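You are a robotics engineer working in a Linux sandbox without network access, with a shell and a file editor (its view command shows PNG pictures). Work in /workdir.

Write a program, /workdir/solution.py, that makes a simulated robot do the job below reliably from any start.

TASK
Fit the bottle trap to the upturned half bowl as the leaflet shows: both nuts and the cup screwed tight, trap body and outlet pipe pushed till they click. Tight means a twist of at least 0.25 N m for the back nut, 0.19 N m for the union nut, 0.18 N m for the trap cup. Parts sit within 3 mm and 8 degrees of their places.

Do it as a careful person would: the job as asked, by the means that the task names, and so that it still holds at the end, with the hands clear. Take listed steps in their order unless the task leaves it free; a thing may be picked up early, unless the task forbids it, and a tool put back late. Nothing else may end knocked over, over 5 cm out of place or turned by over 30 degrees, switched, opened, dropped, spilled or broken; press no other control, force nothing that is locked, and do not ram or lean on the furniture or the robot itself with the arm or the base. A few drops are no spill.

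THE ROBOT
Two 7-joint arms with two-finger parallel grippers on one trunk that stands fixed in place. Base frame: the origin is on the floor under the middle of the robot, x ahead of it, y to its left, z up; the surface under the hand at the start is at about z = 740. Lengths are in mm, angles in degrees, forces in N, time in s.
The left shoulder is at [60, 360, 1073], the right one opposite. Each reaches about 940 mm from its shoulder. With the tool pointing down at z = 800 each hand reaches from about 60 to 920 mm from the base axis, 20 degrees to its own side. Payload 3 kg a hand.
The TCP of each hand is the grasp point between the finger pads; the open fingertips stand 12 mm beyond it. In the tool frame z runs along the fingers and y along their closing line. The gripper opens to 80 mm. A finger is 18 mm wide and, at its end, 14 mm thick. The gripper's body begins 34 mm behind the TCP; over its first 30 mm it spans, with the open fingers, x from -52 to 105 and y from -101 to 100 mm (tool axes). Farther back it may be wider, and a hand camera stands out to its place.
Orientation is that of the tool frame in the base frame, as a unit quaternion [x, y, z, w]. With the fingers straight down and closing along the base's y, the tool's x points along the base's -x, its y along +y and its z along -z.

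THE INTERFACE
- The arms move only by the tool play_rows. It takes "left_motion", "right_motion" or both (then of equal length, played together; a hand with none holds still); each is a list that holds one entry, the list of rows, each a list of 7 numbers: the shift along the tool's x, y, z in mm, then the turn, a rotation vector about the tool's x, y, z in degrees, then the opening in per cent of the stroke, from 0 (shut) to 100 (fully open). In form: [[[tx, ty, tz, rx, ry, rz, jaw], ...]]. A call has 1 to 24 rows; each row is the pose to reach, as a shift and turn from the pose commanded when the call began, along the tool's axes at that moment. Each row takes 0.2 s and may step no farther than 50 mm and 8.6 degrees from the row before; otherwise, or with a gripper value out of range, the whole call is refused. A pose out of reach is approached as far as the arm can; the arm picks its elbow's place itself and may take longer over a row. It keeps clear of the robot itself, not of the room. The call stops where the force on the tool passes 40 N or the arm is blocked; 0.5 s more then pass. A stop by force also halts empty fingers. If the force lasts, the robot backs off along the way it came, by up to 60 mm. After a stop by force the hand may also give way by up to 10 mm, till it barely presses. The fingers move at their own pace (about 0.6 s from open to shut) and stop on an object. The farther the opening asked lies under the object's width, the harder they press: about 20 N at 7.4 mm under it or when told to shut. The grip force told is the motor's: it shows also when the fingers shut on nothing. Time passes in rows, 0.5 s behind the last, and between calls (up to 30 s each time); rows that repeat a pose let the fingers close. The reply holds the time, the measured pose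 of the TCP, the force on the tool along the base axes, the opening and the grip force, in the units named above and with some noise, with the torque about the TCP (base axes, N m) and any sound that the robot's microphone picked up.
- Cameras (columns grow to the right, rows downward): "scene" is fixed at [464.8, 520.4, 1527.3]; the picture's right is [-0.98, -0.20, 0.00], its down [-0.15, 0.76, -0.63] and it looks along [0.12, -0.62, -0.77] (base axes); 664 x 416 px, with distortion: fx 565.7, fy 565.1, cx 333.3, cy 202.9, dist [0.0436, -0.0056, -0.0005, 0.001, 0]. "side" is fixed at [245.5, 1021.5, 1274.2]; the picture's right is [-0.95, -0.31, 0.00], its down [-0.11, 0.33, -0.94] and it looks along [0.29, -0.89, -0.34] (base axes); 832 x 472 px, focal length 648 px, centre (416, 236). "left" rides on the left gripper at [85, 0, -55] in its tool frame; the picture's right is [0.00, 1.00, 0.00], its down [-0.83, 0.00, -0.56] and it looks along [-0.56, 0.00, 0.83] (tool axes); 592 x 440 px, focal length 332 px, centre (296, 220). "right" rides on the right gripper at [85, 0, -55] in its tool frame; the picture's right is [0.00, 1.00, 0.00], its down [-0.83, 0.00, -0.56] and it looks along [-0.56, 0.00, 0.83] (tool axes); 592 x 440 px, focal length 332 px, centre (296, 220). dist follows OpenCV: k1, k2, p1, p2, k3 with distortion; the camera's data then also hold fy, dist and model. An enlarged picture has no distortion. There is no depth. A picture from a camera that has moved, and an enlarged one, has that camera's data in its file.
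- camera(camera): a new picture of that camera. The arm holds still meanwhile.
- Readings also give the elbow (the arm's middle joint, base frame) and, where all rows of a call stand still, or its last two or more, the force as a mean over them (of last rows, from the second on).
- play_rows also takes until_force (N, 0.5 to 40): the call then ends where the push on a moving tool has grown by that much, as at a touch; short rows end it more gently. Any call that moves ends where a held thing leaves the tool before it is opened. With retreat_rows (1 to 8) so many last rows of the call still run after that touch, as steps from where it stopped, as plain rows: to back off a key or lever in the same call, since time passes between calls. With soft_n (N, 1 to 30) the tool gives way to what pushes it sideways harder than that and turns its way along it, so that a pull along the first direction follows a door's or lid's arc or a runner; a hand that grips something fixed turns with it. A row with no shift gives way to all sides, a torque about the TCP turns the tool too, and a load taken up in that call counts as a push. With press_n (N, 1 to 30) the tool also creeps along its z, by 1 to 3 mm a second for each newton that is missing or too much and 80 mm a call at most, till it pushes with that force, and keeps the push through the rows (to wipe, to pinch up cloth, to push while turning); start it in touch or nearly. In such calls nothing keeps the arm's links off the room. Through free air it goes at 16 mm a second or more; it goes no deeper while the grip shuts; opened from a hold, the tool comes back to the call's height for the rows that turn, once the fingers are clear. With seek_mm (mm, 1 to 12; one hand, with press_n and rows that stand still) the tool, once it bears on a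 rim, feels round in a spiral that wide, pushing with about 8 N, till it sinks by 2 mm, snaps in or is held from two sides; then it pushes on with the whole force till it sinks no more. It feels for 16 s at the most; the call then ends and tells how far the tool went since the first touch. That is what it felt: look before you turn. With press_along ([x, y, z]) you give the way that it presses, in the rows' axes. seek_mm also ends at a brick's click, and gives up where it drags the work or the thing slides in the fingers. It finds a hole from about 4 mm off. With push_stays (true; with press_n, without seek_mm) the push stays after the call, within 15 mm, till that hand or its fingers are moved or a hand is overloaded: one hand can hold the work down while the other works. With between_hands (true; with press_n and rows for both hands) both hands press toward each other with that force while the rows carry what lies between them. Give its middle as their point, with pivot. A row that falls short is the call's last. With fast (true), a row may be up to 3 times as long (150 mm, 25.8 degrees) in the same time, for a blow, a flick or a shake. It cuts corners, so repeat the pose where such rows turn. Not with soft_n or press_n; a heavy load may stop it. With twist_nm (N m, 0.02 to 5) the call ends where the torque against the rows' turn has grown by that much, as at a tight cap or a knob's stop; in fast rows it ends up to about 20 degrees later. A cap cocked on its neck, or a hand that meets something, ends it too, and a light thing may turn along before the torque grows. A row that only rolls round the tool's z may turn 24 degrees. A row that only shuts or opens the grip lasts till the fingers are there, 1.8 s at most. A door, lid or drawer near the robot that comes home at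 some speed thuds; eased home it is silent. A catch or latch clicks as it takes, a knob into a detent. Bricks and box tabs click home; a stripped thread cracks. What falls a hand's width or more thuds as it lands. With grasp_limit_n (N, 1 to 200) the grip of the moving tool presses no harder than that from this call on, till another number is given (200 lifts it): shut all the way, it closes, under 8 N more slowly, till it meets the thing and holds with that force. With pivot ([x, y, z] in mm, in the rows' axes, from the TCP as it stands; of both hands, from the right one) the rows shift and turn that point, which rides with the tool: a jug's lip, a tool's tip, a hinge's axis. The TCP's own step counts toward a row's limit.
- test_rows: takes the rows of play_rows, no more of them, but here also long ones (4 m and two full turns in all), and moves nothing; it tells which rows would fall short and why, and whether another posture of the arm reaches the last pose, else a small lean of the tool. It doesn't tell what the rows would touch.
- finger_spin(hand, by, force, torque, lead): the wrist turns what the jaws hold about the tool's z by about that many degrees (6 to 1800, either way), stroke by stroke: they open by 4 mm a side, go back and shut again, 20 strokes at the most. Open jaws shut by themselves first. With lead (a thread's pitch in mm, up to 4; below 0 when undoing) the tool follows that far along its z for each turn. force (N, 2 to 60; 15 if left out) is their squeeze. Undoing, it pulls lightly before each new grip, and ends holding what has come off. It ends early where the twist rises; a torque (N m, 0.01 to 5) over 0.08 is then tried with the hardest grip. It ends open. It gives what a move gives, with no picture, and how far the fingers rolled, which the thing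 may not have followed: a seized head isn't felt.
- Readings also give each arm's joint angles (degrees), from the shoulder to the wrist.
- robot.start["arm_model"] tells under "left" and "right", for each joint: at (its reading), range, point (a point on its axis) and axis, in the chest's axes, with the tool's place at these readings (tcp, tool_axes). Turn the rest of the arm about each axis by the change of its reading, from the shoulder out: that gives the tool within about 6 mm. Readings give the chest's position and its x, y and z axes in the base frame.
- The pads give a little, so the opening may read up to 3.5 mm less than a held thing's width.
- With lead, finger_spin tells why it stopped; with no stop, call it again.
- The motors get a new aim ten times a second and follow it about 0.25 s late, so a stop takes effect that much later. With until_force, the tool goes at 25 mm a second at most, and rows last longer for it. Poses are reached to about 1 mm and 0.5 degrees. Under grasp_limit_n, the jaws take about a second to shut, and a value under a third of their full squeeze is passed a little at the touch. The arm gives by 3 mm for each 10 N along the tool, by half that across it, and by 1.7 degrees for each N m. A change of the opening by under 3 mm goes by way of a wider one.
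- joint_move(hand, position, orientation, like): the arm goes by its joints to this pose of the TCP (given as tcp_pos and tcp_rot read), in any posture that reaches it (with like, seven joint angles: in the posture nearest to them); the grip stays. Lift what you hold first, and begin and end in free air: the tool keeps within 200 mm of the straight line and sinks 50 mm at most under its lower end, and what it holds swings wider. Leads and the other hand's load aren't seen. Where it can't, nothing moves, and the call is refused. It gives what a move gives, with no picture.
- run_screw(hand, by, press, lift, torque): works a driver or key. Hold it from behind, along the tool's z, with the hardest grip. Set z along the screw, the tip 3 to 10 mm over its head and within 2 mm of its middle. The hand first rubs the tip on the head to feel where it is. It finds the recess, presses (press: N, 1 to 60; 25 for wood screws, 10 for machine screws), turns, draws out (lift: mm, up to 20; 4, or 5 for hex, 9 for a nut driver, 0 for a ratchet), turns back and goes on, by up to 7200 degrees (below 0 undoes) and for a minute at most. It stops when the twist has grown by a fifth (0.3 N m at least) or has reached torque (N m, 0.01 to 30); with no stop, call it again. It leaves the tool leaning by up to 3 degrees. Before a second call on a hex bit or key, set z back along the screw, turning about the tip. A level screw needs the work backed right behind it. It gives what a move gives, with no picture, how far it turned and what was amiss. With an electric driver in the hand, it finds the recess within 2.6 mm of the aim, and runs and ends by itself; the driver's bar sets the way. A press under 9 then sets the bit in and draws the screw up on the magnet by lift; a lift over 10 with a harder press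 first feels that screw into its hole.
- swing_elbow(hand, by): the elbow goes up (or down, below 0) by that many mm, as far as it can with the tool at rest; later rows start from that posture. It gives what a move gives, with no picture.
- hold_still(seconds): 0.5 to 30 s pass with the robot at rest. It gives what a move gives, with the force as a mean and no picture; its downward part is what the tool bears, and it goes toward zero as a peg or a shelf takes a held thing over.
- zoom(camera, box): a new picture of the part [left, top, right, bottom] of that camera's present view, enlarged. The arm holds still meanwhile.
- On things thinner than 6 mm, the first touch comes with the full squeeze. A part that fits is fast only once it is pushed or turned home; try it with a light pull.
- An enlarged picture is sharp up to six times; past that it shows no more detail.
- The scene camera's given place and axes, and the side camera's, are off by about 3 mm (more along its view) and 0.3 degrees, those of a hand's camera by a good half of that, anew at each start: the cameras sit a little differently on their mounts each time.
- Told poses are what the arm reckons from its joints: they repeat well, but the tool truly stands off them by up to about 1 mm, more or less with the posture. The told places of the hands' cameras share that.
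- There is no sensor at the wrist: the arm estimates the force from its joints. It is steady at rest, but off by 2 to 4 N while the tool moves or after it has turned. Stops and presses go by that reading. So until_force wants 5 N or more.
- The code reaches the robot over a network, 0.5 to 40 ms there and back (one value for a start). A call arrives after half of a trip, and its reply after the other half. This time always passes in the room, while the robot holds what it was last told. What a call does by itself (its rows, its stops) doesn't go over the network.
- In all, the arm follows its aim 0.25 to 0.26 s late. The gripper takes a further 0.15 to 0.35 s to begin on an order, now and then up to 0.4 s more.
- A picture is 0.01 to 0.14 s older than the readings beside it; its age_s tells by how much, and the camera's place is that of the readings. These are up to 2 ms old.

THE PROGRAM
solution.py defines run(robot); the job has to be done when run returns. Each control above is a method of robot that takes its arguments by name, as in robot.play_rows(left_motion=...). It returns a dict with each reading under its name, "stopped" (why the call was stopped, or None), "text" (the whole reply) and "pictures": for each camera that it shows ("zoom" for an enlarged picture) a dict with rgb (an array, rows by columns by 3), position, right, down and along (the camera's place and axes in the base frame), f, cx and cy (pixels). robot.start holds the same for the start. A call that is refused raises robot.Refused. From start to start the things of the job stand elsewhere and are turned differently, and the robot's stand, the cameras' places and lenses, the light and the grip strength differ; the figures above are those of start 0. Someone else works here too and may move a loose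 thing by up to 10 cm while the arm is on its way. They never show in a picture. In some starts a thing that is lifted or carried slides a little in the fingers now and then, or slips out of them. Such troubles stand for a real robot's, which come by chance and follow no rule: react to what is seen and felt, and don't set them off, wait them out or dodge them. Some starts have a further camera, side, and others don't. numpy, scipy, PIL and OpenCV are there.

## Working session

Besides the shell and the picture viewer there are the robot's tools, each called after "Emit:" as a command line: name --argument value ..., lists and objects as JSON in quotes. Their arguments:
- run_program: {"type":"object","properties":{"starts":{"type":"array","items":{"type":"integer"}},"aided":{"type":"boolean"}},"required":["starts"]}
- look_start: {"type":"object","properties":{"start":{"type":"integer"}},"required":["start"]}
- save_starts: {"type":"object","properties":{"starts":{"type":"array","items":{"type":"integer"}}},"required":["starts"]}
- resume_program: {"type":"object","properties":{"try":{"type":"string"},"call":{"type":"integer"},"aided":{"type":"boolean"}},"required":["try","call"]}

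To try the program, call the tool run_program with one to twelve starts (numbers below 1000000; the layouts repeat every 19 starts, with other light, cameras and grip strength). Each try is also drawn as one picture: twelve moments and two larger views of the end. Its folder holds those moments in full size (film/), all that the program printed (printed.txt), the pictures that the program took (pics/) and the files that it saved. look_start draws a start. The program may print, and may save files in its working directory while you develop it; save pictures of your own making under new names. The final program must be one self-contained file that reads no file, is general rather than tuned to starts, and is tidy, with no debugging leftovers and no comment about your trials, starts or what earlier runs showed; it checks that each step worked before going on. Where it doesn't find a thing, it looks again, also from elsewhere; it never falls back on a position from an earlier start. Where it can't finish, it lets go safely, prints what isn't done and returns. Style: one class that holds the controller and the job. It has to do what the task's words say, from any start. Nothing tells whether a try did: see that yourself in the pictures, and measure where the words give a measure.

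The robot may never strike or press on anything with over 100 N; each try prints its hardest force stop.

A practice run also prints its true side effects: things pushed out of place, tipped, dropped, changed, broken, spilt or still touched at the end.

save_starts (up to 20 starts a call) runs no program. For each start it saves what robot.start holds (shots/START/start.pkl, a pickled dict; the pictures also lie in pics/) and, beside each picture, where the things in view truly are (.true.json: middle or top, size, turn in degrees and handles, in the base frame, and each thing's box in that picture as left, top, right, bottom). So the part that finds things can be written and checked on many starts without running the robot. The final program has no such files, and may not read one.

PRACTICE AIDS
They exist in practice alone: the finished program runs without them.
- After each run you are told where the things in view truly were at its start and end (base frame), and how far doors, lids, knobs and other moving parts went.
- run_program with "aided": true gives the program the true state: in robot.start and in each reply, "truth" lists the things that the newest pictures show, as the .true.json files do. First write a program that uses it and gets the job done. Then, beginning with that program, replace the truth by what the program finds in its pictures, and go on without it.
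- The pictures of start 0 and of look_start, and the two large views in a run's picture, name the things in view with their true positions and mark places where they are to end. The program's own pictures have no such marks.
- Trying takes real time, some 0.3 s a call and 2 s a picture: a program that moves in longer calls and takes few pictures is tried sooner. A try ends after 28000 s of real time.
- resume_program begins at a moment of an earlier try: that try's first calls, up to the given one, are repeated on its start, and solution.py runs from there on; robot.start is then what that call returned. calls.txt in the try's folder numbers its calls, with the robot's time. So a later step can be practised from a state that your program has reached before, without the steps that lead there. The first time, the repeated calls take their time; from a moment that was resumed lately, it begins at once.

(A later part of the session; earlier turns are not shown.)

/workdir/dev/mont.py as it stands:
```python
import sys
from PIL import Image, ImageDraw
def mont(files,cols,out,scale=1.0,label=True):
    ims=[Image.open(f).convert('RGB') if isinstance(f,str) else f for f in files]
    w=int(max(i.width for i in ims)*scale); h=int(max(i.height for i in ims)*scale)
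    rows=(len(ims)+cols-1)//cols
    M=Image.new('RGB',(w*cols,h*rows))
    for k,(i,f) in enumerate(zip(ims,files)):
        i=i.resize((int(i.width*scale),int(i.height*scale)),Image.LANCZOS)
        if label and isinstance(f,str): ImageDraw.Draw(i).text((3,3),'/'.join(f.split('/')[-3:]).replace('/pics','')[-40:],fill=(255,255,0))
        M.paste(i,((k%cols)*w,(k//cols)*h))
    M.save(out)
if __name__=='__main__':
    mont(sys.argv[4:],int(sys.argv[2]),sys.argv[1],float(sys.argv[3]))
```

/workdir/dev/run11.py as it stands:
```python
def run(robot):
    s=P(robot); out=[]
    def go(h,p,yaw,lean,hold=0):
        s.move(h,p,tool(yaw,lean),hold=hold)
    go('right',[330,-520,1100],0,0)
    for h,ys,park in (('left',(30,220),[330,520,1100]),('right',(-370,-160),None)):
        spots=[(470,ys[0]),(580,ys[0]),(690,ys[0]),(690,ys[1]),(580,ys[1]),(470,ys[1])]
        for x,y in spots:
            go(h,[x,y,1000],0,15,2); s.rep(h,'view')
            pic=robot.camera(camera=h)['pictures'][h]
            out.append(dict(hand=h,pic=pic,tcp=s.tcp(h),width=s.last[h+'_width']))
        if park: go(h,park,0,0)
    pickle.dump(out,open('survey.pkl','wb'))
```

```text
  [9.7] view: [ 690.1  220.  1001.3] F [3.8, -0.9, 0.8] T [0.1, 0.24, -0.12] w 80.0 g 0.0 stop None []
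  [11.2] view: [579.6 219.6 999.2] F [1.5, -0.6, 0.9] T [0.11, -0.08, 0.15] w 80.0 g 0.0 stop None []
  [12.8] view: [ 470.3  220.4 1000.2] F [3.6, 1.8, 0.7] T [-0.29, -0.08, 0.08] w 80.0 g 0.0 stop None []
  [17.4] view: [ 470.  -369.6 1000. ] F [-0.6, -0.1, 0.2] T [0.05, -0.4, 0.12] w 80.0 g 0.0 stop None []
  [19.0] view: [ 580.1 -370.3 1000. ] F [0.2, 0.1, -0.4] T [-0.14, -0.22, -0.01] w 80.0 g 0.1 stop None []
  [20.6] view: [ 689.6 -369.1 1000.2] F [-0.3, 0.7, -0.2] T [-0.04, 0.05, -0.02] w 80.0 g 0.0 stop None []
  [22.5] view: [ 688.8 -160.3  999.6] F [-0.7, 0.6, -0.6] T [0.0, -0.14, -0.05] w 80.0 g 0.0 stop None []
  [24.1] view: [ 579.8 -160.4 1000.9] F [0.1, 0.5, 1.3] T [-0.1, 0.09, -0.01] w 80.0 g 0.0 stop None []
  [25.7] view: [ 470.1 -159.6 1000.4] F [-0.3, 1.6, -0.4] T [-0.12, 0.1, -0.11] w 80.0 g 0.0 stop None []

start 26: the program ran to its end; ended at 25 s after 26 calls; force stops 0; side effects: none; picture: runs/025_start26/film.png
truly, at the start (base frame, mm): upturned half bowl middle [685.0, -23.0, 793.0], turned -91.0 degrees; rubber washer middle [599.0, 157.0, 751.0], turned -92.0 degrees; fibre washer middle [689.0, 154.0, 750.0], turned -92.0 degrees; flanged seal middle [461.0, -141.0, 748.0], turned -161.0 degrees; flanged tailpiece middle [788.0, -201.0, 771.0], turned -60.0 degrees; dip tube middle [502.0, -29.0, 774.0], turned 117.0 degrees; cup seal middle [778.0, 150.0, 751.0], turned -92.0 degrees; back nut middle [504.0, 113.0, 747.0], turned -92.0 degrees; union nut middle [780.0, -314.0, 751.0], turned -88.0 degrees; trap body middle [686.0, -208.0, 777.0], turned -112.0 degrees; trap cup middle [558.0, -308.0, 764.0], turned -118.0 degrees; outlet pipe middle [545.0, -171.0, 777.0], turned -145.0 degrees; blue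 filter cartridge middle [645.0, 262.0, 782.0], turned -90.0 degrees; white filter cartridge middle [735.0, 262.0, 782.0], turned -90.0 degrees; washer rest middle [689.0, 154.0, 744.0], turned -92.0 degrees; black filter cartridge middle [825.0, 262.0, 782.0], turned -90.0 degrees
truly, at the end (base frame, mm): upturned half bowl middle [685.0, -23.0, 793.0], turned -91.0 degrees; rubber washer middle [599.0, 157.0, 751.0], turned -92.0 degrees; fibre washer middle [689.0, 154.0, 750.0], turned -92.0 degrees; flanged seal middle [461.0, -141.0, 748.0], turned -161.0 degrees; flanged tailpiece middle [788.0, -201.0, 771.0], turned -60.0 degrees; dip tube middle [502.0, -29.0, 774.0], turned 117.0 degrees; cup seal middle [778.0, 150.0, 751.0], turned -92.0 degrees; back nut middle [504.0, 113.0, 747.0], turned -92.0 degrees; union nut middle [780.0, -314.0, 751.0], turned -88.0 degrees; trap body middle [686.0, -208.0, 777.0], turned -112.0 degrees; trap cup middle [558.0, -308.0, 764.0], turned -118.0 degrees; outlet pipe middle [545.0, -171.0, 777.0], turned -145.0 degrees; fine filter middle [507.0, -405.0, 769.0], turned -90.0 degrees; sump seal middle [605.0, -405.0, 751.0], turned -90.0 degrees; seal rest middle [605.0, -405.0, 744.0], turned -90.0 degrees; pressure gauge middle [620.0, 495.0, 763.0], turned -90.0 degrees
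  [4.5] view: [ 469.5   29.9 1000.3] F [-1.0, 0.7, -1.5] T [0.01, 0.03, 0.01] w 80.0 g 0.0 stop None []
  [6.0] view: [580.5  30.  999.8] F [1.4, -1.6, 1.1] T [0.18, 0.26, -0.17] w 80.0 g 0.1 stop None []
  [7.5] view: [ 689.7   29.9 1000. ] F [-2.8, -1.4, 0.7] T [0.07, -0.26, 0.03] w 80.0 g 0.1 stop None []
  [9.5] view: [690.7 220.5 999.3] F [0.2, 0.7, 2.3] T [-0.12, -0.03, -0.07] w 80.0 g 0.1 stop None []
  [11.0] view: [579.7 219.6 999.6] F [0.3, -0.7, 1.2] T [0.16, -0.04, -0.02] w 80.0 g 0.1 stop None []
  [12.5] view: [ 469.9  219.9 1000. ] F [1.0, -1.4, 0.9] T [0.15, 0.23, -0.02] w 80.0 g 0.0 stop None []
  [17.0] view: [ 469.9 -369.6 1000. ] F [-0.6, -2.8, 0.0] T [0.08, 0.06, -0.23] w 80.0 g 0.1 stop None []
  [18.5] view: [ 580.  -370.4 1000.7] F [-1.3, -3.4, 1.6] T [0.12, -0.17, -0.29] w 80.0 g 0.1 stop None []
  [20.0] view: [ 690.  -370.4  999.4] F [-0.9, -1.5, -0.5] T [-0.06, 0.08, 0.04] w 80.0 g 0.0 stop None []
  [22.1] view: [ 690.2 -159.6  999.4] F [-1.0, -1.9, 1.0] T [-0.11, -0.07, -0.06] w 80.0 g 0.0 stop None []
  [23.7] view: [ 579.4 -160.7  999.7] F [-0.8, -2.6, 0.9] T [0.06, -0.04, -0.24] w 80.0 g 0.0 stop None []
  [25.2] view: [ 470.2 -160.9 1000.1] F [-0.2, -3.0, 1.1] T [0.06, 0.16, -0.06] w 80.0 g 0.0 stop None []

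start 27: the program ran to its end; ended at 25 s after 26 calls; force stops 0; side effects: none; picture: runs/025_start27/film.png
truly, at the start (base frame, mm): upturned half bowl middle [662.0, -63.0, 793.0], turned -89.0 degrees; rubber washer middle [562.0, 143.0, 751.0], turned -106.0 degrees; fibre washer middle [648.0, 118.0, 750.0], turned -106.0 degrees; flanged seal middle [468.0, -93.0, 748.0], turned 113.0 degrees; flanged tailpiece middle [852.0, -217.0, 771.0], turned -56.0 degrees; dip tube middle [629.0, -242.0, 774.0], turned -179.0 degrees; cup seal middle [735.0, 94.0, 751.0], turned -106.0 degrees; back nut middle [466.0, 44.0, 747.0], turned -12.0 degrees; union nut middle [865.0, -330.0, 751.0], turned -91.0 degrees; trap body middle [714.0, -280.0, 777.0], turned -70.0 degrees; trap cup middle [570.0, -310.0, 764.0], turned 98.0 degrees; outlet pipe middle [561.0, -206.0, 777.0], turned -58.0 degrees; fine filter middle [507.0, -405.0, 769.0], turned -90.0 degrees; sump seal middle [605.0, -405.0, 751.0], turned -90.0 degrees; blue filter cartridge middle [645.0, 262.0, 782.0], turned -90.0 degrees; seal rest middle [605.0, -405.0, 744.0], turned -90.0 degrees
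truly, at the end (base frame, mm): upturned half bowl middle [662.0, -63.0, 793.0], turned -89.0 degrees; rubber washer middle [562.0, 143.0, 751.0], turned -106.0 degrees; fibre washer middle [648.0, 118.0, 750.0], turned -106.0 degrees; flanged seal middle [468.0, -93.0, 748.0], turned 113.0 degrees; flanged tailpiece middle [852.0, -217.0, 771.0], turned -56.0 degrees; dip tube middle [629.0, -242.0, 774.0], turned -179.0 degrees; cup seal middle [735.0, 94.0, 751.0], turned -106.0 degrees; back nut middle [466.0, 44.0, 747.0], turned -12.0 degrees; union nut middle [865.0, -330.0, 751.0], turned -91.0 degrees; trap body middle [714.0, -280.0, 777.0], turned -70.0 degrees; trap cup middle [570.0, -310.0, 764.0], turned 98.0 degrees; outlet pipe middle [561.0, -206.0, 777.0], turned -58.0 degrees; fine filter middle [507.0, -405.0, 769.0], turned -90.0 degrees; sump seal middle [605.0, -405.0, 751.0], turned -90.0 degrees; seal rest middle [605.0, -405.0, 744.0], turned -90.0 degrees; washer rest middle [648.0, 118.0, 744.0], turned -106.0 degrees
  [3.9] view: [ 470.    29.3 1000.4] F [-0.7, 1.6, -1.1] T [-0.17, -0.06, 0.09] w 80.1 g 0.1 stop None []
  [5.4] view: [579.7  30.5 999.1] F [0.5, 2.2, -1.2] T [-0.27, 0.23, -0.03] w 80.1 g 0.1 stop None []
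  [6.9] view: [690.4  29.9 999.9] F [-1.5, 0.6, 0.7] T [0.01, -0.11, 0.03] w 80.1 g 0.0 stop None []
  [8.8] view: [ 689.4  220.2 1000.5] F [-0.2, 0.6, -0.3] T [0.02, 0.12, -0.07] w 80.1 g 0.0 stop None []
  [10.4] view: [579.9 219.7 999.4] F [-1.2, 2.8, 1.3] T [-0.12, -0.1, 0.07] w 80.1 g 0.0 stop None []
  [11.9] view: [470.  219.3 999.7] F [-0.7, 2.8, -1.2] T [-0.11, 0.07, 0.06] w 80.1 g 0.0 stop None []
  [16.3] view: [ 470.  -370.3 1000.4] F [1.2, 0.2, 1.5] T [-0.09, 0.26, 0.1] w 80.1 g 0.0 stop None []
  [17.9] view: [ 580.4 -369.4  999.5] F [-0.3, -0.3, 0.4] T [-0.02, 0.06, 0.06] w 80.1 g 0.1 stop None []
  [19.4] view: [ 689.8 -370.7 1000.4] F [-0.1, 1.0, 1.6] T [-0.1, 0.0, -0.01] w 80.1 g 0.0 stop None []
  [21.5] view: [ 689.3 -159.3  998.7] F [-0.1, 0.3, 1.0] T [-0.19, 0.08, 0.03] w 80.1 g 0.1 stop None []
  [23.0] view: [ 580.5 -161.1 1000.3] F [-0.2, 0.6, 1.0] T [-0.13, 0.04, 0.04] w 80.1 g 0.0 stop None []
  [24.6] view: [ 469.7 -160.5 1000.6] F [-0.1, -0.1, 1.7] T [-0.06, -0.05, 0.04] w 80.1 g 0.0 stop None []

start 28: the program ran to its end; ended at 26 s after 26 calls; force stops 0; side effects: none; picture: runs/025_start28/film.png
truly, at the start (base frame, mm): upturned half bowl middle [631.0, -26.0, 793.0], turned -93.0 degrees; rubber washer middle [557.0, 208.0, 751.0], turned -90.0 degrees; fibre washer middle [647.0, 209.0, 750.0], turned -90.0 degrees; flanged seal middle [643.0, 130.0, 748.0], turned -173.0 degrees; flanged tailpiece middle [739.0, -161.0, 771.0], turned 80.0 degrees; dip tube middle [548.0, -165.0, 774.0], turned -98.0 degrees; cup seal middle [737.0, 209.0, 751.0], turned -90.0 degrees; back nut middle [462.0, 123.0, 747.0], turned -111.0 degrees; union nut middle [833.0, -260.0, 751.0], turned -41.0 degrees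; trap body middle [635.0, -189.0, 777.0], turned -90.0 degrees; trap cup middle [527.0, -278.0, 764.0], turned 94.0 degrees; outlet pipe middle [459.0, -192.0, 777.0], turned 153.0 degrees; blue filter cartridge middle [595.0, 312.0, 782.0], turned -90.0 degrees; white filter cartridge middle [685.0, 312.0, 782.0], turned -90.0 degrees; outlet elbow middle [570.0, 392.0, 763.0], turned -90.0 degrees; end stopper middle [655.0, 380.0, 754.0], turned -90.0 degrees
truly, at the end (base frame, mm): upturned half bowl middle [631.0, -26.0, 793.0], turned -93.0 degrees; rubber washer middle [557.0, 208.0, 751.0], turned -90.0 degrees; fibre washer middle [647.0, 209.0, 750.0], turned -90.0 degrees; flanged seal middle [643.0, 130.0, 748.0], turned -173.0 degrees; flanged tailpiece middle [739.0, -161.0, 771.0], turned 80.0 degrees; dip tube middle [548.0, -165.0, 774.0], turned -98.0 degrees; cup seal middle [737.0, 209.0, 751.0], turned -90.0 degrees; back nut middle [462.0, 123.0, 747.0], turned -111.0 degrees; union nut middle [833.0, -260.0, 751.0], turned -41.0 degrees; trap body middle [635.0, -189.0, 777.0], turned -90.0 degrees; trap cup middle [527.0, -278.0, 764.0], turned 94.0 degrees; outlet pipe middle [459.0, -192.0, 777.0], turned 153.0 degrees; fine filter middle [457.0, -355.0, 769.0], turned -90.0 degrees; sump seal middle [555.0, -355.0, 751.0], turned -90.0 degrees; seal rest middle [555.0, -355.0, 744.0], turned -90.0 degrees; flat screen middle [695.0, -355.0, 750.0], turned -90.0 degrees
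  [4.9] view: [ 469.5   30.4 1000.3] F [0.6, -0.1, 0.9] T [-0.11, 0.08, -0.08] w 80.1 g 0.0 stop None []
  [6.5] view: [ 580.4   29.9 1000.6] F [-0.4, -0.5, 0.9] T [0.03, 0.08, -0.02] w 80.1 g 0.0 stop None []
  [8.1] view: [ 689.8   29.6 1000.1] F [-0.4, 1.3, 1.6] T [-0.2, -0.12, 0.0] w 80.1 g 0.2 stop None []
  [10.1] view: [690.1 220.1 998.7] F [0.8, 0.2, 0.2] T [-0.18, -0.03, -0.15] w 80.1 g 0.1 stop None []
  [11.7] view: [579.9 219.8 999.8] F [-0.2, -0.7, 0.6] T [-0.06, -0.03, 0.04] w 80.1 g 0.1 stop None []
  [13.4] view: [ 470.2  219.8 1000.1] F [0.3, -0.4, 1.3] T [-0.02, 0.02, 0.02] w 80.1 g 0.0 stop None []
  [18.0] view: [ 470.1 -370.4  999.1] F [-0.5, -1.4, 0.0] T [0.16, 0.05, -0.08] w 80.1 g 0.0 stop None []
  [19.6] view: [ 580.1 -369.6 1000. ] F [-1.1, -0.3, 0.3] T [0.15, 0.08, -0.18] w 80.1 g 0.0 stop None []
  [21.2] view: [ 689.  -369.7  999.7] F [-0.6, 0.5, 1.7] T [0.09, -0.12, -0.1] w 80.1 g 0.0 stop None []
  [23.2] view: [ 690.2 -160.2 1000.7] F [2.0, -0.1, -0.1] T [0.15, -0.01, 0.0] w 80.1 g 0.0 stop None []
  [24.8] view: [ 579.7 -160.5  999.5] F [0.5, -0.5, 0.9] T [0.25, 0.04, -0.14] w 80.1 g 0.1 stop None []
  [26.4] view: [ 470.3 -160.4 1000. ] F [0.3, 0.2, 0.4] T [0.18, 0.19, 0.01] w 80.1 g 0.1 stop None []

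start 29: the program ran to its end; ended at 27 s after 26 calls; force stops 0; side effects: none; picture: runs/025_start29/film.png
truly, at the start (base frame, mm): upturned half bowl middle [650.0, 61.0, 793.0], turned -81.0 degrees; rubber washer middle [661.0, 254.0, 751.0], turned -89.0 degrees; fibre washer middle [751.0, 255.0, 750.0], turned -89.0 degrees; flanged seal middle [452.0, -37.0, 748.0], turned 56.0 degrees; flanged tailpiece middle [751.0, -95.0, 771.0], turned -165.0 degrees; dip tube middle [422.0, 38.0, 774.0], turned -60.0 degrees; cup seal middle [841.0, 256.0, 751.0], turned -89.0 degrees; back nut middle [429.0, 154.0, 747.0], turned 64.0 degrees; union nut middle [759.0, -212.0, 751.0], turned -89.0 degrees; trap body middle [644.0, -176.0, 777.0], turned -83.0 degrees; trap cup middle [511.0, -177.0, 764.0], turned 140.0 degrees; outlet pipe middle [426.0, -196.0, 777.0], turned -173.0 degrees; blue filter cartridge middle [595.0, 362.0, 782.0], turned -90.0 degrees; white filter cartridge middle [685.0, 362.0, 782.0], turned -90.0 degrees; outlet elbow middle [570.0, 442.0, 763.0], turned -90.0 degrees; end stopper middle [655.0, 430.0, 754.0], turned -90.0 degrees
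truly, at the end (base frame, mm): upturned half bowl middle [650.0, 61.0, 793.0], turned -81.0 degrees; rubber washer middle [661.0, 254.0, 751.0], turned -89.0 degrees; fibre washer middle [751.0, 255.0, 750.0], turned -89.0 degrees; flanged seal middle [452.0, -37.0, 748.0], turned 56.0 degrees; flanged tailpiece middle [751.0, -95.0, 771.0], turned -165.0 degrees; dip tube middle [422.0, 38.0, 774.0], turned -60.0 degrees; cup seal middle [841.0, 256.0, 751.0], turned -89.0 degrees; back nut middle [429.0, 154.0, 747.0], turned 64.0 degrees; union nut middle [759.0, -212.0, 751.0], turned -89.0 degrees; trap body middle [644.0, -176.0, 777.0], turned -83.0 degrees; trap cup middle [511.0, -177.0, 764.0], turned 140.0 degrees; outlet pipe middle [426.0, -196.0, 777.0], turned -173.0 degrees; fine filter middle [457.0, -305.0, 769.0], turned -90.0 degrees; sump seal middle [555.0, -305.0, 751.0], turned -90.0 degrees; seal rest middle [555.0, -305.0, 744.0], turned -90.0 degrees; blue nozzle middle [537.0, -415.0, 747.0], turned -90.0 degrees
  [5.3] view: [469.3  30.1 999.8] F [0.8, -1.1, 1.1] T [0.18, 0.11, -0.04] w 80.0 g 0.1 stop None []
  [6.9] view: [ 580.4   29.9 1000.2] F [0.2, -0.6, 0.3] T [0.02, 0.21, -0.14] w 80.0 g 0.3 stop None []
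  [8.5] view: [690.   29.7 999.8] F [-0.3, -1.6, -0.9] T [-0.02, -0.03, -0.1] w 80.0 g 0.0 stop None []
  [10.5] view: [ 689.9  220.3 1000.3] F [-0.6, -0.2, 0.2] T [0.01, -0.09, -0.05] w 80.0 g 0.1 stop None []
  [12.0] view: [579.2 220.  999.6] F [-0.2, -1.4, 0.9] T [0.27, -0.03, 0.02] w 80.0 g 0.1 stop None []
  [13.6] view: [470.3 220.2 999.9] F [-1.2, -1.6, 0.8] T [0.14, 0.01, -0.2] w 80.0 g 0.1 stop None []
  [18.1] view: [ 470.1 -370.1 1000.3] F [-0.3, -0.9, 0.2] T [0.4, -0.07, 0.12] w 80.0 g 0.1 stop None []
  [19.7] view: [ 580.  -370.   999.4] F [-0.9, -0.7, 0.0] T [0.4, -0.21, 0.03] w 80.0 g 0.0 stop None []
  [21.3] view: [ 689.4 -370.1  999.9] F [-0.8, 1.3, 0.2] T [-0.02, -0.31, 0.07] w 80.0 g 0.1 stop None []
  [23.5] view: [ 689.6 -159.6  999.9] F [-0.9, -0.5, -0.8] T [0.19, -0.23, 0.11] w 80.0 g 0.2 stop None []
  [25.0] view: [ 580.2 -160.3 1000.2] F [0.8, -0.6, 0.1] T [0.24, -0.03, 0.1] w 80.0 g 0.1 stop None []
  [26.6] view: [ 469.7 -159.8  999.9] F [0.3, 0.4, -1.2] T [0.03, -0.09, 0.05] w 80.0 g 0.0 stop None []

start 30: the program ran to its end; ended at 26 s after 26 calls; force stops 0; side effects: none; picture: runs/025_start30/film.png
truly, at the start (base frame, mm): upturned half bowl middle [635.0, -24.0, 793.0], turned 86.0 degrees; rubber washer middle [551.0, 140.0, 751.0], turned -87.0 degrees; fibre washer middle [640.0, 144.0, 750.0], turned -87.0 degrees; flanged seal middle [439.0, -72.0, 748.0], turned 62.0 degrees; flanged tailpiece middle [734.0, -171.0, 771.0], turned -98.0 degrees; dip tube middle [441.0, -171.0, 774.0], turned 64.0 degrees; cup seal middle [730.0, 148.0, 751.0], turned -87.0 degrees; back nut middle [418.0, 139.0, 747.0], turned -139.0 degrees; union nut middle [742.0, -267.0, 751.0], turned -93.0 degrees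; trap body middle [621.0, -207.0, 777.0], turned 173.0 degrees; trap cup middle [475.0, -266.0, 764.0], turned -22.0 degrees; outlet pipe middle [571.0, -314.0, 777.0], turned 59.0 degrees; sump seal middle [555.0, -405.0, 751.0], turned -90.0 degrees; seal rest middle [555.0, -405.0, 744.0], turned -90.0 degrees; fine filter middle [457.0, -405.0, 769.0], turned -90.0 degrees; blue filter cartridge middle [595.0, 262.0, 782.0], turned -90.0 degrees
truly, at the end (base frame, mm): upturned half bowl middle [635.0, -24.0, 793.0], turned 86.0 degrees; rubber washer middle [551.0, 140.0, 751.0], turned -87.0 degrees; fibre washer middle [640.0, 144.0, 750.0], turned -87.0 degrees; flanged seal middle [439.0, -72.0, 748.0], turned 62.0 degrees; flanged tailpiece middle [734.0, -171.0, 771.0], turned -98.0 degrees; dip tube middle [441.0, -171.0, 774.0], turned 64.0 degrees; cup seal middle [730.0, 148.0, 751.0], turned -87.0 degrees; back nut middle [418.0, 139.0, 747.0], turned -139.0 degrees; union nut middle [742.0, -267.0, 751.0], turned -93.0 degrees; trap body middle [621.0, -207.0, 777.0], turned 173.0 degrees; trap cup middle [475.0, -266.0, 764.0], turned -22.0 degrees; outlet pipe middle [571.0, -314.0, 777.0], turned 59.0 degrees; fine filter middle [457.0, -405.0, 769.0], turned -90.0 degrees; sump seal middle [555.0, -405.0, 751.0], turned -90.0 degrees; seal rest middle [555.0, -405.0, 744.0], turned -90.0 degrees; pressure gauge middle [570.0, 495.0, 763.0], turned -90.0 degrees
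  [4.3] view: [ 470.2   29.6 1000.2] F [0.0, 0.4, -0.9] T [0.08, 0.16, 0.06] w 80.1 g 0.1 stop None []
  [5.8] view: [579.7  30.9 999.5] F [0.0, -0.4, -0.3] T [0.03, 0.02, -0.05] w 80.1 g 0.0 stop None []
  [7.4] view: [690.2  30.  999.9] F [0.3, 1.1, -1.1] T [-0.18, 0.18, 0.29] w 80.1 g 0.1 stop None []
  [9.3] view: [ 689.2  219.7 1001. ] F [-0.8, -0.9, -0.5] T [0.11, 0.03, -0.04] w 80.1 g 0.1 stop None []
  [10.8] view: [579.8 220.2 998.8] F [0.4, -1.4, -0.7] T [0.18, 0.08, -0.09] w 80.1 g 0.1 stop None []
  [12.4] view: [ 470.2  219.8 1000. ] F [1.8, -0.1, 0.7] T [0.15, 0.21, 0.0] w 80.1 g 0.0 stop None []
  [17.6] view: [ 470.9 -370.5  999.6] F [-0.4, -1.1, -1.6] T [0.1, -0.1, 0.03] w 80.1 g 0.1 stop None []
  [19.1] view: [ 579.6 -370.4 1000.2] F [-0.9, -0.6, -1.3] T [-0.04, -0.01, -0.13] w 80.1 g 0.1 stop None []
  [20.6] view: [ 690.  -369.8  999.5] F [-1.4, 0.1, -3.2] T [-0.08, -0.09, 0.03] w 80.1 g 0.0 stop None []
  [22.6] view: [ 690.9 -159.3 1000.5] F [-1.7, 0.1, -2.5] T [0.08, -0.12, 0.01] w 80.1 g 0.0 stop None []
  [24.1] view: [ 580.1 -160.2  999.6] F [0.5, -0.1, -3.0] T [-0.07, 0.15, 0.06] w 80.1 g 0.0 stop None []
  [25.7] view: [ 469.7 -160.   999.9] F [-2.3, -0.1, -2.8] T [0.01, -0.11, -0.08] w 80.1 g 0.2 stop None []
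```

```bash
cd /workdir; ls runs | tail -13
```

```text
024_start0
025_start19
025_start20
025_start21
025_start22
025_start23
025_start24
025_start25
025_start26
025_start27
025_start28
025_start29
025_start30
```

```bash
cd /workdir; sed -i "s/; s.rep(h,'view')//" dev/run11.py; cat dev/vis.py dev/proto.py dev/run11.py > solution.py; python - <<'EOF'
import pickle,sys
sys.path.insert(0,'dev')
from mont import mont
from PIL import Image
d=pickle.load(open('runs/025_start24/survey.pkl','rb'))
mont([Image.fromarray(v['pic']['rgb']).rotate(180) for v in d],4,'dev/v.png',.65)
EOF
```

```text
(no output)
```

View /workdir/dev/v.png

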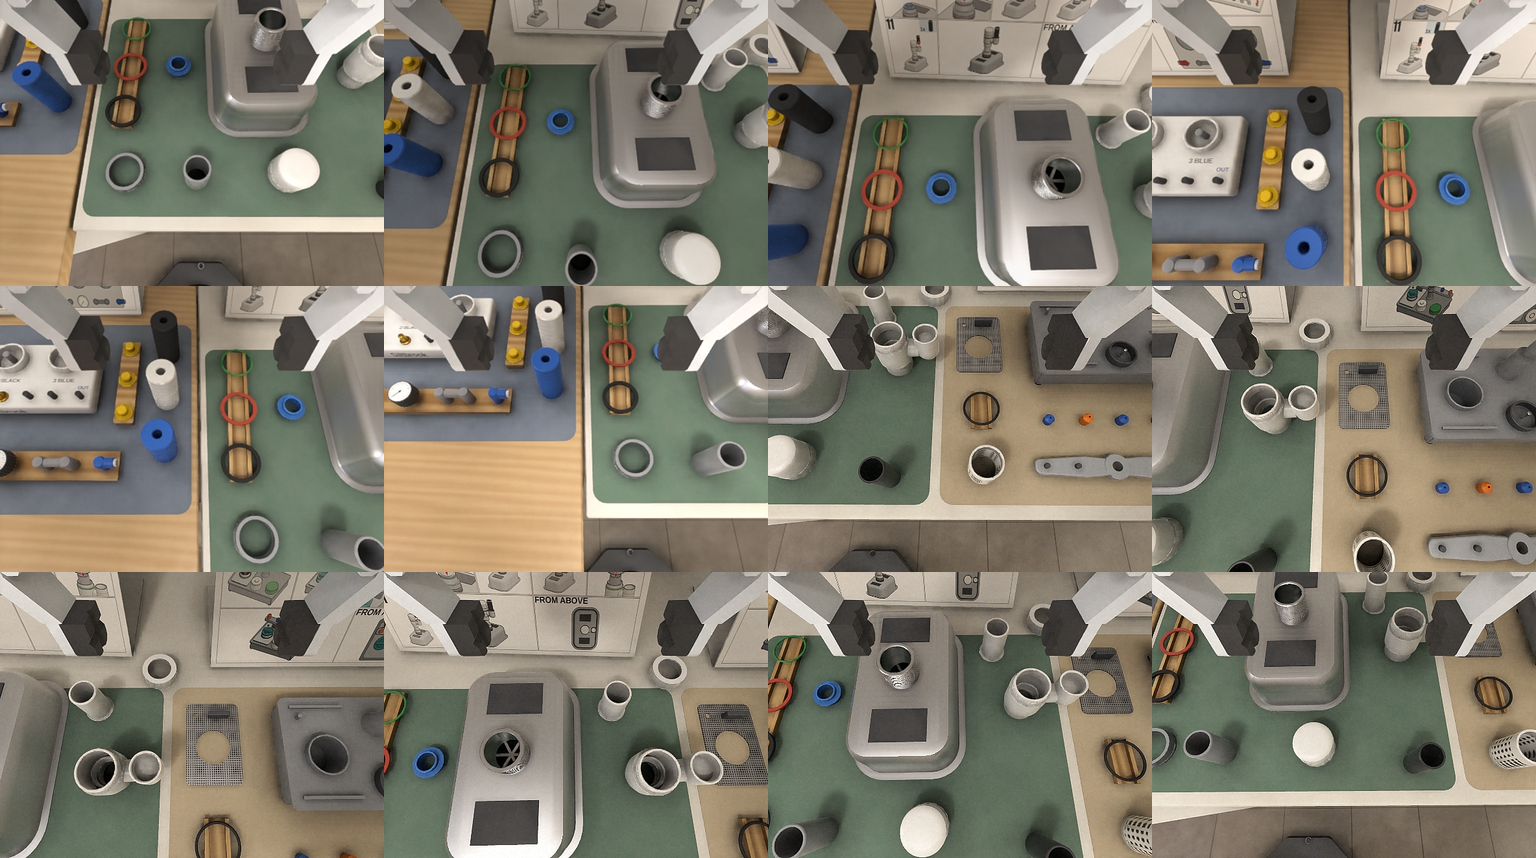

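Emit:
run_program --starts '[31,32,33,34,35,36,37]' --aided true

```text
start 31: the program ran to its end; ended at 26 s after 26 calls; force stops 0; side effects: none; picture: runs/026_start31/film.png
truly, at the start (base frame, mm): upturned half bowl middle [648.0, -41.0, 793.0], turned -80.0 degrees; rubber washer middle [539.0, 155.0, 751.0], turned -88.0 degrees; fibre washer middle [629.0, 157.0, 750.0], turned -88.0 degrees; flanged seal middle [418.0, -18.0, 748.0], turned -112.0 degrees; flanged tailpiece middle [738.0, -199.0, 771.0], turned 64.0 degrees; dip tube middle [544.0, -206.0, 774.0], turned -64.0 degrees; cup seal middle [719.0, 160.0, 751.0], turned -88.0 degrees; back nut middle [396.0, 120.0, 747.0], turned -86.0 degrees; union nut middle [750.0, -306.0, 751.0], turned -83.0 degrees; trap body middle [635.0, -261.0, 777.0], turned -95.0 degrees; trap cup middle [505.0, -305.0, 764.0], turned -66.0 degrees; outlet pipe middle [460.0, -123.0, 777.0], turned 164.0 degrees; blue filter cartridge middle [595.0, 262.0, 782.0], turned -90.0 degrees; white filter cartridge middle [685.0, 262.0, 782.0], turned -90.0 degrees; outlet elbow middle [570.0, 342.0, 763.0], turned -90.0 degrees; washer rest middle [629.0, 157.0, 744.0], turned -88.0 degrees
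truly, at the end (base frame, mm): upturned half bowl middle [648.0, -41.0, 793.0], turned -80.0 degrees; rubber washer middle [539.0, 155.0, 751.0], turned -88.0 degrees; fibre washer middle [629.0, 157.0, 750.0], turned -88.0 degrees; flanged seal middle [418.0, -18.0, 748.0], turned -112.0 degrees; flanged tailpiece middle [738.0, -199.0, 771.0], turned 64.0 degrees; dip tube middle [544.0, -206.0, 774.0], turned -64.0 degrees; cup seal middle [719.0, 160.0, 751.0], turned -88.0 degrees; back nut middle [396.0, 120.0, 747.0], turned -86.0 degrees; union nut middle [750.0, -306.0, 751.0], turned -83.0 degrees; trap body middle [635.0, -261.0, 777.0], turned -95.0 degrees; trap cup middle [505.0, -305.0, 764.0], turned -66.0 degrees; outlet pipe middle [460.0, -123.0, 777.0], turned 164.0 degrees; fine filter middle [457.0, -405.0, 769.0], turned -90.0 degrees; sump seal middle [555.0, -405.0, 751.0], turned -90.0 degrees; seal rest middle [555.0, -405.0, 744.0], turned -90.0 degrees; pressure gauge middle [570.0, 495.0, 763.0], turned -90.0 degrees

start 32: the program ran to its end; ended at 26 s after 26 calls; force stops 0; side effects: none; picture: runs/026_start32/film.png
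truly, at the start (base frame, mm): upturned half bowl middle [638.0, 49.0, 793.0], turned -93.0 degrees; rubber washer middle [525.0, 225.0, 751.0], turned -83.0 degrees; fibre washer middle [614.0, 235.0, 750.0], turned -83.0 degrees; flanged seal middle [441.0, 155.0, 748.0], turned -177.0 degrees; flanged tailpiece middle [770.0, -130.0, 771.0], turned 154.0 degrees; dip tube middle [451.0, 69.0, 774.0], turned -53.0 degrees; cup seal middle [703.0, 246.0, 751.0], turned -83.0 degrees; back nut middle [429.0, 249.0, 747.0], turned -25.0 degrees; union nut middle [430.0, -206.0, 751.0], turned -58.0 degrees; trap body middle [675.0, -122.0, 777.0], turned 71.0 degrees; trap cup middle [460.0, -119.0, 764.0], turned 3.0 degrees; outlet pipe middle [533.0, -182.0, 777.0], turned -3.0 degrees; fine filter middle [457.0, -305.0, 769.0], turned -90.0 degrees; sump seal middle [555.0, -305.0, 751.0], turned -90.0 degrees; seal rest middle [555.0, -305.0, 744.0], turned -90.0 degrees; blue filter cartridge middle [595.0, 362.0, 782.0], turned -90.0 degrees
truly, at the end (base frame, mm): upturned half bowl middle [638.0, 49.0, 793.0], turned -93.0 degrees; rubber washer middle [525.0, 225.0, 751.0], turned -83.0 degrees; fibre washer middle [614.0, 235.0, 750.0], turned -83.0 degrees; flanged seal middle [441.0, 155.0, 748.0], turned -177.0 degrees; flanged tailpiece middle [770.0, -130.0, 771.0], turned 154.0 degrees; dip tube middle [451.0, 69.0, 774.0], turned -53.0 degrees; cup seal middle [703.0, 246.0, 751.0], turned -83.0 degrees; back nut middle [429.0, 249.0, 747.0], turned -25.0 degrees; union nut middle [430.0, -206.0, 751.0], turned -58.0 degrees; trap body middle [675.0, -122.0, 777.0], turned 71.0 degrees; trap cup middle [460.0, -119.0, 764.0], turned 3.0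 degrees; outlet pipe middle [533.0, -182.0, 777.0], turned -3.0 degrees; fine filter middle [457.0, -305.0, 769.0], turned -90.0 degrees; sump seal middle [555.0, -305.0, 751.0], turned -90.0 degrees; seal rest middle [555.0, -305.0, 744.0], turned -90.0 degrees; blue nozzle middle [537.0, -415.0, 747.0], turned -90.0 degrees

start 33: the program ran to its end; ended at 25 s after 26 calls; force stops 0; side effects: none; picture: runs/026_start33/film.png
truly, at the start (base frame, mm): upturned half bowl middle [723.0, -170.0, 793.0], turned -89.0 degrees; rubber washer middle [654.0, 41.0, 751.0], turned -89.0 degrees; fibre washer middle [744.0, 43.0, 750.0], turned -89.0 degrees; flanged seal middle [539.0, -28.0, 748.0], turned 103.0 degrees; flanged tailpiece middle [863.0, -337.0, 771.0], turned -78.0 degrees; dip tube middle [716.0, -32.0, 774.0], turned -144.0 degrees; cup seal middle [834.0, 44.0, 751.0], turned -89.0 degrees; back nut middle [544.0, 62.0, 747.0], turned -24.0 degrees; union nut middle [552.0, -333.0, 751.0], turned -124.0 degrees; trap body middle [762.0, -368.0, 777.0], turned -77.0 degrees; trap cup middle [550.0, -435.0, 764.0], turned 98.0 degrees; outlet pipe middle [534.0, -142.0, 777.0], turned 26.0 degrees; blue filter cartridge middle [695.0, 162.0, 782.0], turned -90.0 degrees; outlet elbow middle [670.0, 242.0, 763.0], turned -90.0 degrees; fine filter middle [557.0, -505.0, 769.0], turned -90.0 degrees; bridge link middle [670.0, 316.0, 763.0], turned -90.0 degrees
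truly, at the end (base frame, mm): upturned half bowl middle [723.0, -170.0, 793.0], turned -89.0 degrees; rubber washer middle [654.0, 41.0, 751.0], turned -89.0 degrees; fibre washer middle [744.0, 43.0, 750.0], turned -89.0 degrees; flanged seal middle [539.0, -28.0, 748.0], turned 103.0 degrees; flanged tailpiece middle [863.0, -337.0, 771.0], turned -78.0 degrees; dip tube middle [716.0, -32.0, 774.0], turned -144.0 degrees; cup seal middle [834.0, 44.0, 751.0], turned -89.0 degrees; back nut middle [544.0, 62.0, 747.0], turned -24.0 degrees; union nut middle [552.0, -333.0, 751.0], turned -124.0 degrees; trap body middle [762.0, -368.0, 777.0], turned -77.0 degrees; trap cup middle [550.0, -435.0, 764.0], turned 98.0 degrees; outlet pipe middle [534.0, -142.0, 777.0], turned 26.0 degrees; fine filter middle [557.0, -505.0, 769.0], turned -90.0 degrees; washer rest middle [744.0, 43.0, 744.0], turned -89.0 degrees; blue filter cartridge middle [695.0, 162.0, 782.0], turned -90.0 degrees

start 34: the program ran to its end; ended at 26 s after 26 calls; force stops 0; side effects: none; picture: runs/026_start34/film.png
truly, at the start (base frame, mm): upturned half bowl middle [622.0, -164.0, 793.0], turned -92.0 degrees; rubber washer middle [540.0, 48.0, 751.0], turned -88.0 degrees; fibre washer middle [630.0, 51.0, 750.0], turned -88.0 degrees; flanged seal middle [542.0, -28.0, 748.0], turned -104.0 degrees; flanged tailpiece middle [751.0, -305.0, 771.0], turned -79.0 degrees; dip tube middle [557.0, -395.0, 774.0], turned -165.0 degrees; cup seal middle [720.0, 55.0, 751.0], turned -88.0 degrees; back nut middle [440.0, -12.0, 747.0], turned -180.0 degrees; union nut middle [748.0, -382.0, 751.0], turned -92.0 degrees; trap body middle [647.0, -357.0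, 777.0], turned -97.0 degrees; trap cup middle [458.0, -392.0, 764.0], turned 86.0 degrees; outlet pipe middle [442.0, -278.0, 777.0], turned 102.0 degrees; blue filter cartridge middle [595.0, 162.0, 782.0], turned -90.0 degrees; white filter cartridge middle [685.0, 162.0, 782.0], turned -90.0 degrees; outlet elbow middle [570.0, 243.0, 763.0], turned -90.0 degrees; washer rest middle [630.0, 51.0, 744.0], turned -88.0 degrees
truly, at the end (base frame, mm): upturned half bowl middle [622.0, -164.0, 793.0], turned -92.0 degrees; rubber washer middle [540.0, 48.0, 751.0], turned -88.0 degrees; fibre washer middle [630.0, 51.0, 750.0], turned -88.0 degrees; flanged seal middle [542.0, -28.0, 748.0], turned -104.0 degrees; flanged tailpiece middle [751.0, -305.0, 771.0], turned -79.0 degrees; dip tube middle [557.0, -395.0, 774.0], turned -165.0 degrees; cup seal middle [720.0, 55.0, 751.0], turned -88.0 degrees; back nut middle [440.0, -12.0, 747.0], turned -180.0 degrees; union nut middle [748.0, -382.0, 751.0], turned -92.0 degrees; trap body middle [647.0, -357.0, 777.0], turned -97.0 degrees; trap cup middle [458.0, -392.0, 764.0], turned 86.0 degrees; outlet pipe middle [442.0, -278.0, 777.0], turned 102.0 degrees; washer rest middle [630.0, 51.0, 744.0], turned -88.0 degrees; blue filter cartridge middle [595.0, 162.0, 782.0], turned -90.0 degrees; fine filter middle [457.0, -505.0, 769.0], turned -90.0 degrees; pressure gauge middle [570.0, 395.0, 763.0], turned -90.0 degrees

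start 35: the program ran to its end; ended at 26 s after 26 calls; force stops 0; side effects: none; picture: runs/026_start35/film.png
truly, at the start (base frame, mm): upturned half bowl middle [610.0, -15.0, 793.0], turned -90.0 degrees; rubber washer middle [580.0, 200.0, 751.0], turned -89.0 degrees; fibre washer middle [670.0, 202.0, 750.0], turned -89.0 degrees; flanged seal middle [735.0, 118.0, 748.0], turned 113.0 degrees; flanged tailpiece middle [734.0, -165.0, 771.0], turned -88.0 degrees; dip tube middle [419.0, -32.0, 774.0], turned -26.0 degrees; cup seal middle [760.0, 203.0, 751.0], turned -89.0 degrees; back nut middle [441.0, 149.0, 747.0], turned 93.0 degrees; union nut middle [727.0, -247.0, 751.0], turned -91.0 degrees; trap body middle [654.0, -176.0, 777.0], turned -91.0 degrees; trap cup middle [515.0, -251.0, 764.0], turned 87.0 degrees; outlet pipe middle [564.0, -154.0, 777.0], turned 89.0 degrees; blue filter cartridge middle [595.0, 312.0, 782.0], turned -90.0 degrees; white filter cartridge middle [685.0, 312.0, 782.0], turned -90.0 degrees; fine filter middle [457.0, -355.0, 769.0], turned -90.0 degrees; outlet elbow middle [570.0, 392.0, 763.0], turned -90.0 degrees
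truly, at the end (base frame, mm): upturned half bowl middle [610.0, -15.0, 793.0], turned -90.0 degrees; rubber washer middle [580.0, 200.0, 751.0], turned -89.0 degrees; fibre washer middle [670.0, 202.0, 750.0], turned -89.0 degrees; flanged seal middle [735.0, 118.0, 748.0], turned 113.0 degrees; flanged tailpiece middle [734.0, -165.0, 771.0], turned -88.0 degrees; dip tube middle [419.0, -32.0, 774.0], turned -26.0 degrees; cup seal middle [760.0, 203.0, 751.0], turned -89.0 degrees; back nut middle [441.0, 149.0, 747.0], turned 93.0 degrees; union nut middle [727.0, -247.0, 751.0], turned -91.0 degrees; trap body middle [654.0, -176.0, 777.0], turned -91.0 degrees; trap cup middle [515.0, -251.0, 764.0], turned 87.0 degrees; outlet pipe middle [564.0, -154.0, 777.0], turned 89.0 degrees; fine filter middle [457.0, -355.0, 769.0], turned -90.0 degrees; sump seal middle [555.0, -355.0, 751.0], turned -90.0 degrees; seal rest middle [555.0, -355.0, 744.0], turned -90.0 degrees; flat screen middle [695.0, -355.0, 750.0], turned -90.0 degrees

start 36: the program ran to its end; ended at 26 s after 26 calls; force stops 0; side effects: none; picture: runs/026_start36/film.png
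truly, at the start (base frame, mm): upturned half bowl middle [660.0, 35.0, 793.0], turned -90.0 degrees; rubber washer middle [586.0, 239.0, 751.0], turned -86.0 degrees; fibre washer middle [676.0, 246.0, 750.0], turned -86.0 degrees; flanged seal middle [670.0, 172.0, 748.0], turned 85.0 degrees; flanged tailpiece middle [735.0, -121.0, 771.0], turned -86.0 degrees; dip tube middle [507.0, -116.0, 774.0], turned 41.0 degrees; cup seal middle [765.0, 252.0, 751.0], turned -86.0 degrees; back nut middle [481.0, 192.0, 747.0], turned 31.0 degrees; union nut middle [803.0, -203.0, 751.0], turned 149.0 degrees; trap body middle [636.0, -175.0, 777.0], turned -92.0 degrees; trap cup middle [511.0, -219.0, 764.0], turned -26.0 degrees; outlet pipe middle [482.0, 7.0, 777.0], turned -166.0 degrees; blue filter cartridge middle [645.0, 362.0, 782.0], turned -90.0 degrees; fine filter middle [507.0, -305.0, 769.0], turned -90.0 degrees; outlet elbow middle [620.0, 443.0, 763.0], turned -90.0 degrees; washer rest middle [676.0, 246.0, 744.0], turned -86.0 degrees
truly, at the end (base frame, mm): upturned half bowl middle [660.0, 35.0, 793.0], turned -90.0 degrees; rubber washer middle [586.0, 239.0, 751.0], turned -86.0 degrees; fibre washer middle [676.0, 246.0, 750.0], turned -86.0 degrees; flanged seal middle [670.0, 172.0, 748.0], turned 85.0 degrees; flanged tailpiece middle [735.0, -121.0, 771.0], turned -86.0 degrees; dip tube middle [507.0, -116.0, 774.0], turned 41.0 degrees; cup seal middle [765.0, 252.0, 751.0], turned -86.0 degrees; back nut middle [481.0, 192.0, 747.0], turned 31.0 degrees; union nut middle [803.0, -203.0, 751.0], turned 149.0 degrees; trap body middle [636.0, -175.0, 777.0], turned -92.0 degrees; trap cup middle [511.0, -219.0, 764.0], turned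 -26.0 degrees; outlet pipe middle [482.0, 7.0, 777.0], turned -166.0 degrees; fine filter middle [507.0, -305.0, 769.0], turned -90.0 degrees; sump seal middle [605.0, -305.0, 751.0], turned -90.0 degrees; seal rest middle [605.0, -305.0, 744.0], turned -90.0 degrees; blue nozzle middle [587.0, -415.0, 747.0], turned -90.0 degrees

start 37: the program ran to its end; ended at 25 s after 26 calls; force stops 0; side effects: none; picture: runs/026_start37/film.png
truly, at the start (base frame, mm): upturned half bowl middle [751.0, -108.0, 793.0], turned -89.0 degrees; rubber washer middle [613.0, 69.0, 751.0], turned -96.0 degrees; fibre washer middle [703.0, 59.0, 750.0], turned -96.0 degrees; flanged seal middle [537.0, -254.0, 748.0], turned 78.0 degrees; flanged tailpiece middle [852.0, -267.0, 771.0], turned -180.0 degrees; dip tube middle [569.0, -183.0, 774.0], turned -136.0 degrees; cup seal middle [792.0, 50.0, 751.0], turned -96.0 degrees; back nut middle [541.0, -31.0, 747.0], turned 6.0 degrees; union nut middle [848.0, -357.0, 751.0], turned -77.0 degrees; trap body middle [744.0, -277.0, 777.0], turned -96.0 degrees; trap cup middle [638.0, -372.0, 764.0], turned -89.0 degrees; outlet pipe middle [563.0, -382.0, 777.0], turned -103.0 degrees; blue filter cartridge middle [695.0, 212.0, 782.0], turned -90.0 degrees; fine filter middle [557.0, -455.0, 769.0], turned -90.0 degrees; white filter cartridge middle [785.0, 212.0, 782.0], turned -90.0 degrees; outlet elbow middle [670.0, 293.0, 763.0], turned -90.0 degrees
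truly, at the end (base frame, mm): upturned half bowl middle [751.0, -108.0, 793.0], turned -89.0 degrees; rubber washer middle [613.0, 69.0, 751.0], turned -96.0 degrees; fibre washer middle [703.0, 59.0, 750.0], turned -96.0 degrees; flanged seal middle [537.0, -254.0, 748.0], turned 78.0 degrees; flanged tailpiece middle [852.0, -267.0, 771.0], turned -180.0 degrees; dip tube middle [569.0, -183.0, 774.0], turned -136.0 degrees; cup seal middle [792.0, 50.0, 751.0], turned -96.0 degrees; back nut middle [541.0, -31.0, 747.0], turned 6.0 degrees; union nut middle [848.0, -357.0, 751.0], turned -77.0 degrees; trap body middle [744.0, -277.0, 777.0], turned -96.0 degrees; trap cup middle [638.0, -372.0, 764.0], turned -89.0 degrees; outlet pipe middle [563.0, -382.0, 777.0], turned -103.0 degrees; fine filter middle [557.0, -455.0, 769.0], turned -90.0 degrees; washer rest middle [703.0, 59.0, 744.0], turned -96.0 degrees; sump seal middle [655.0, -455.0, 751.0], turned -90.0 degrees; seal rest middle [655.0, -455.0, 744.0], turned -90.0 degrees
```

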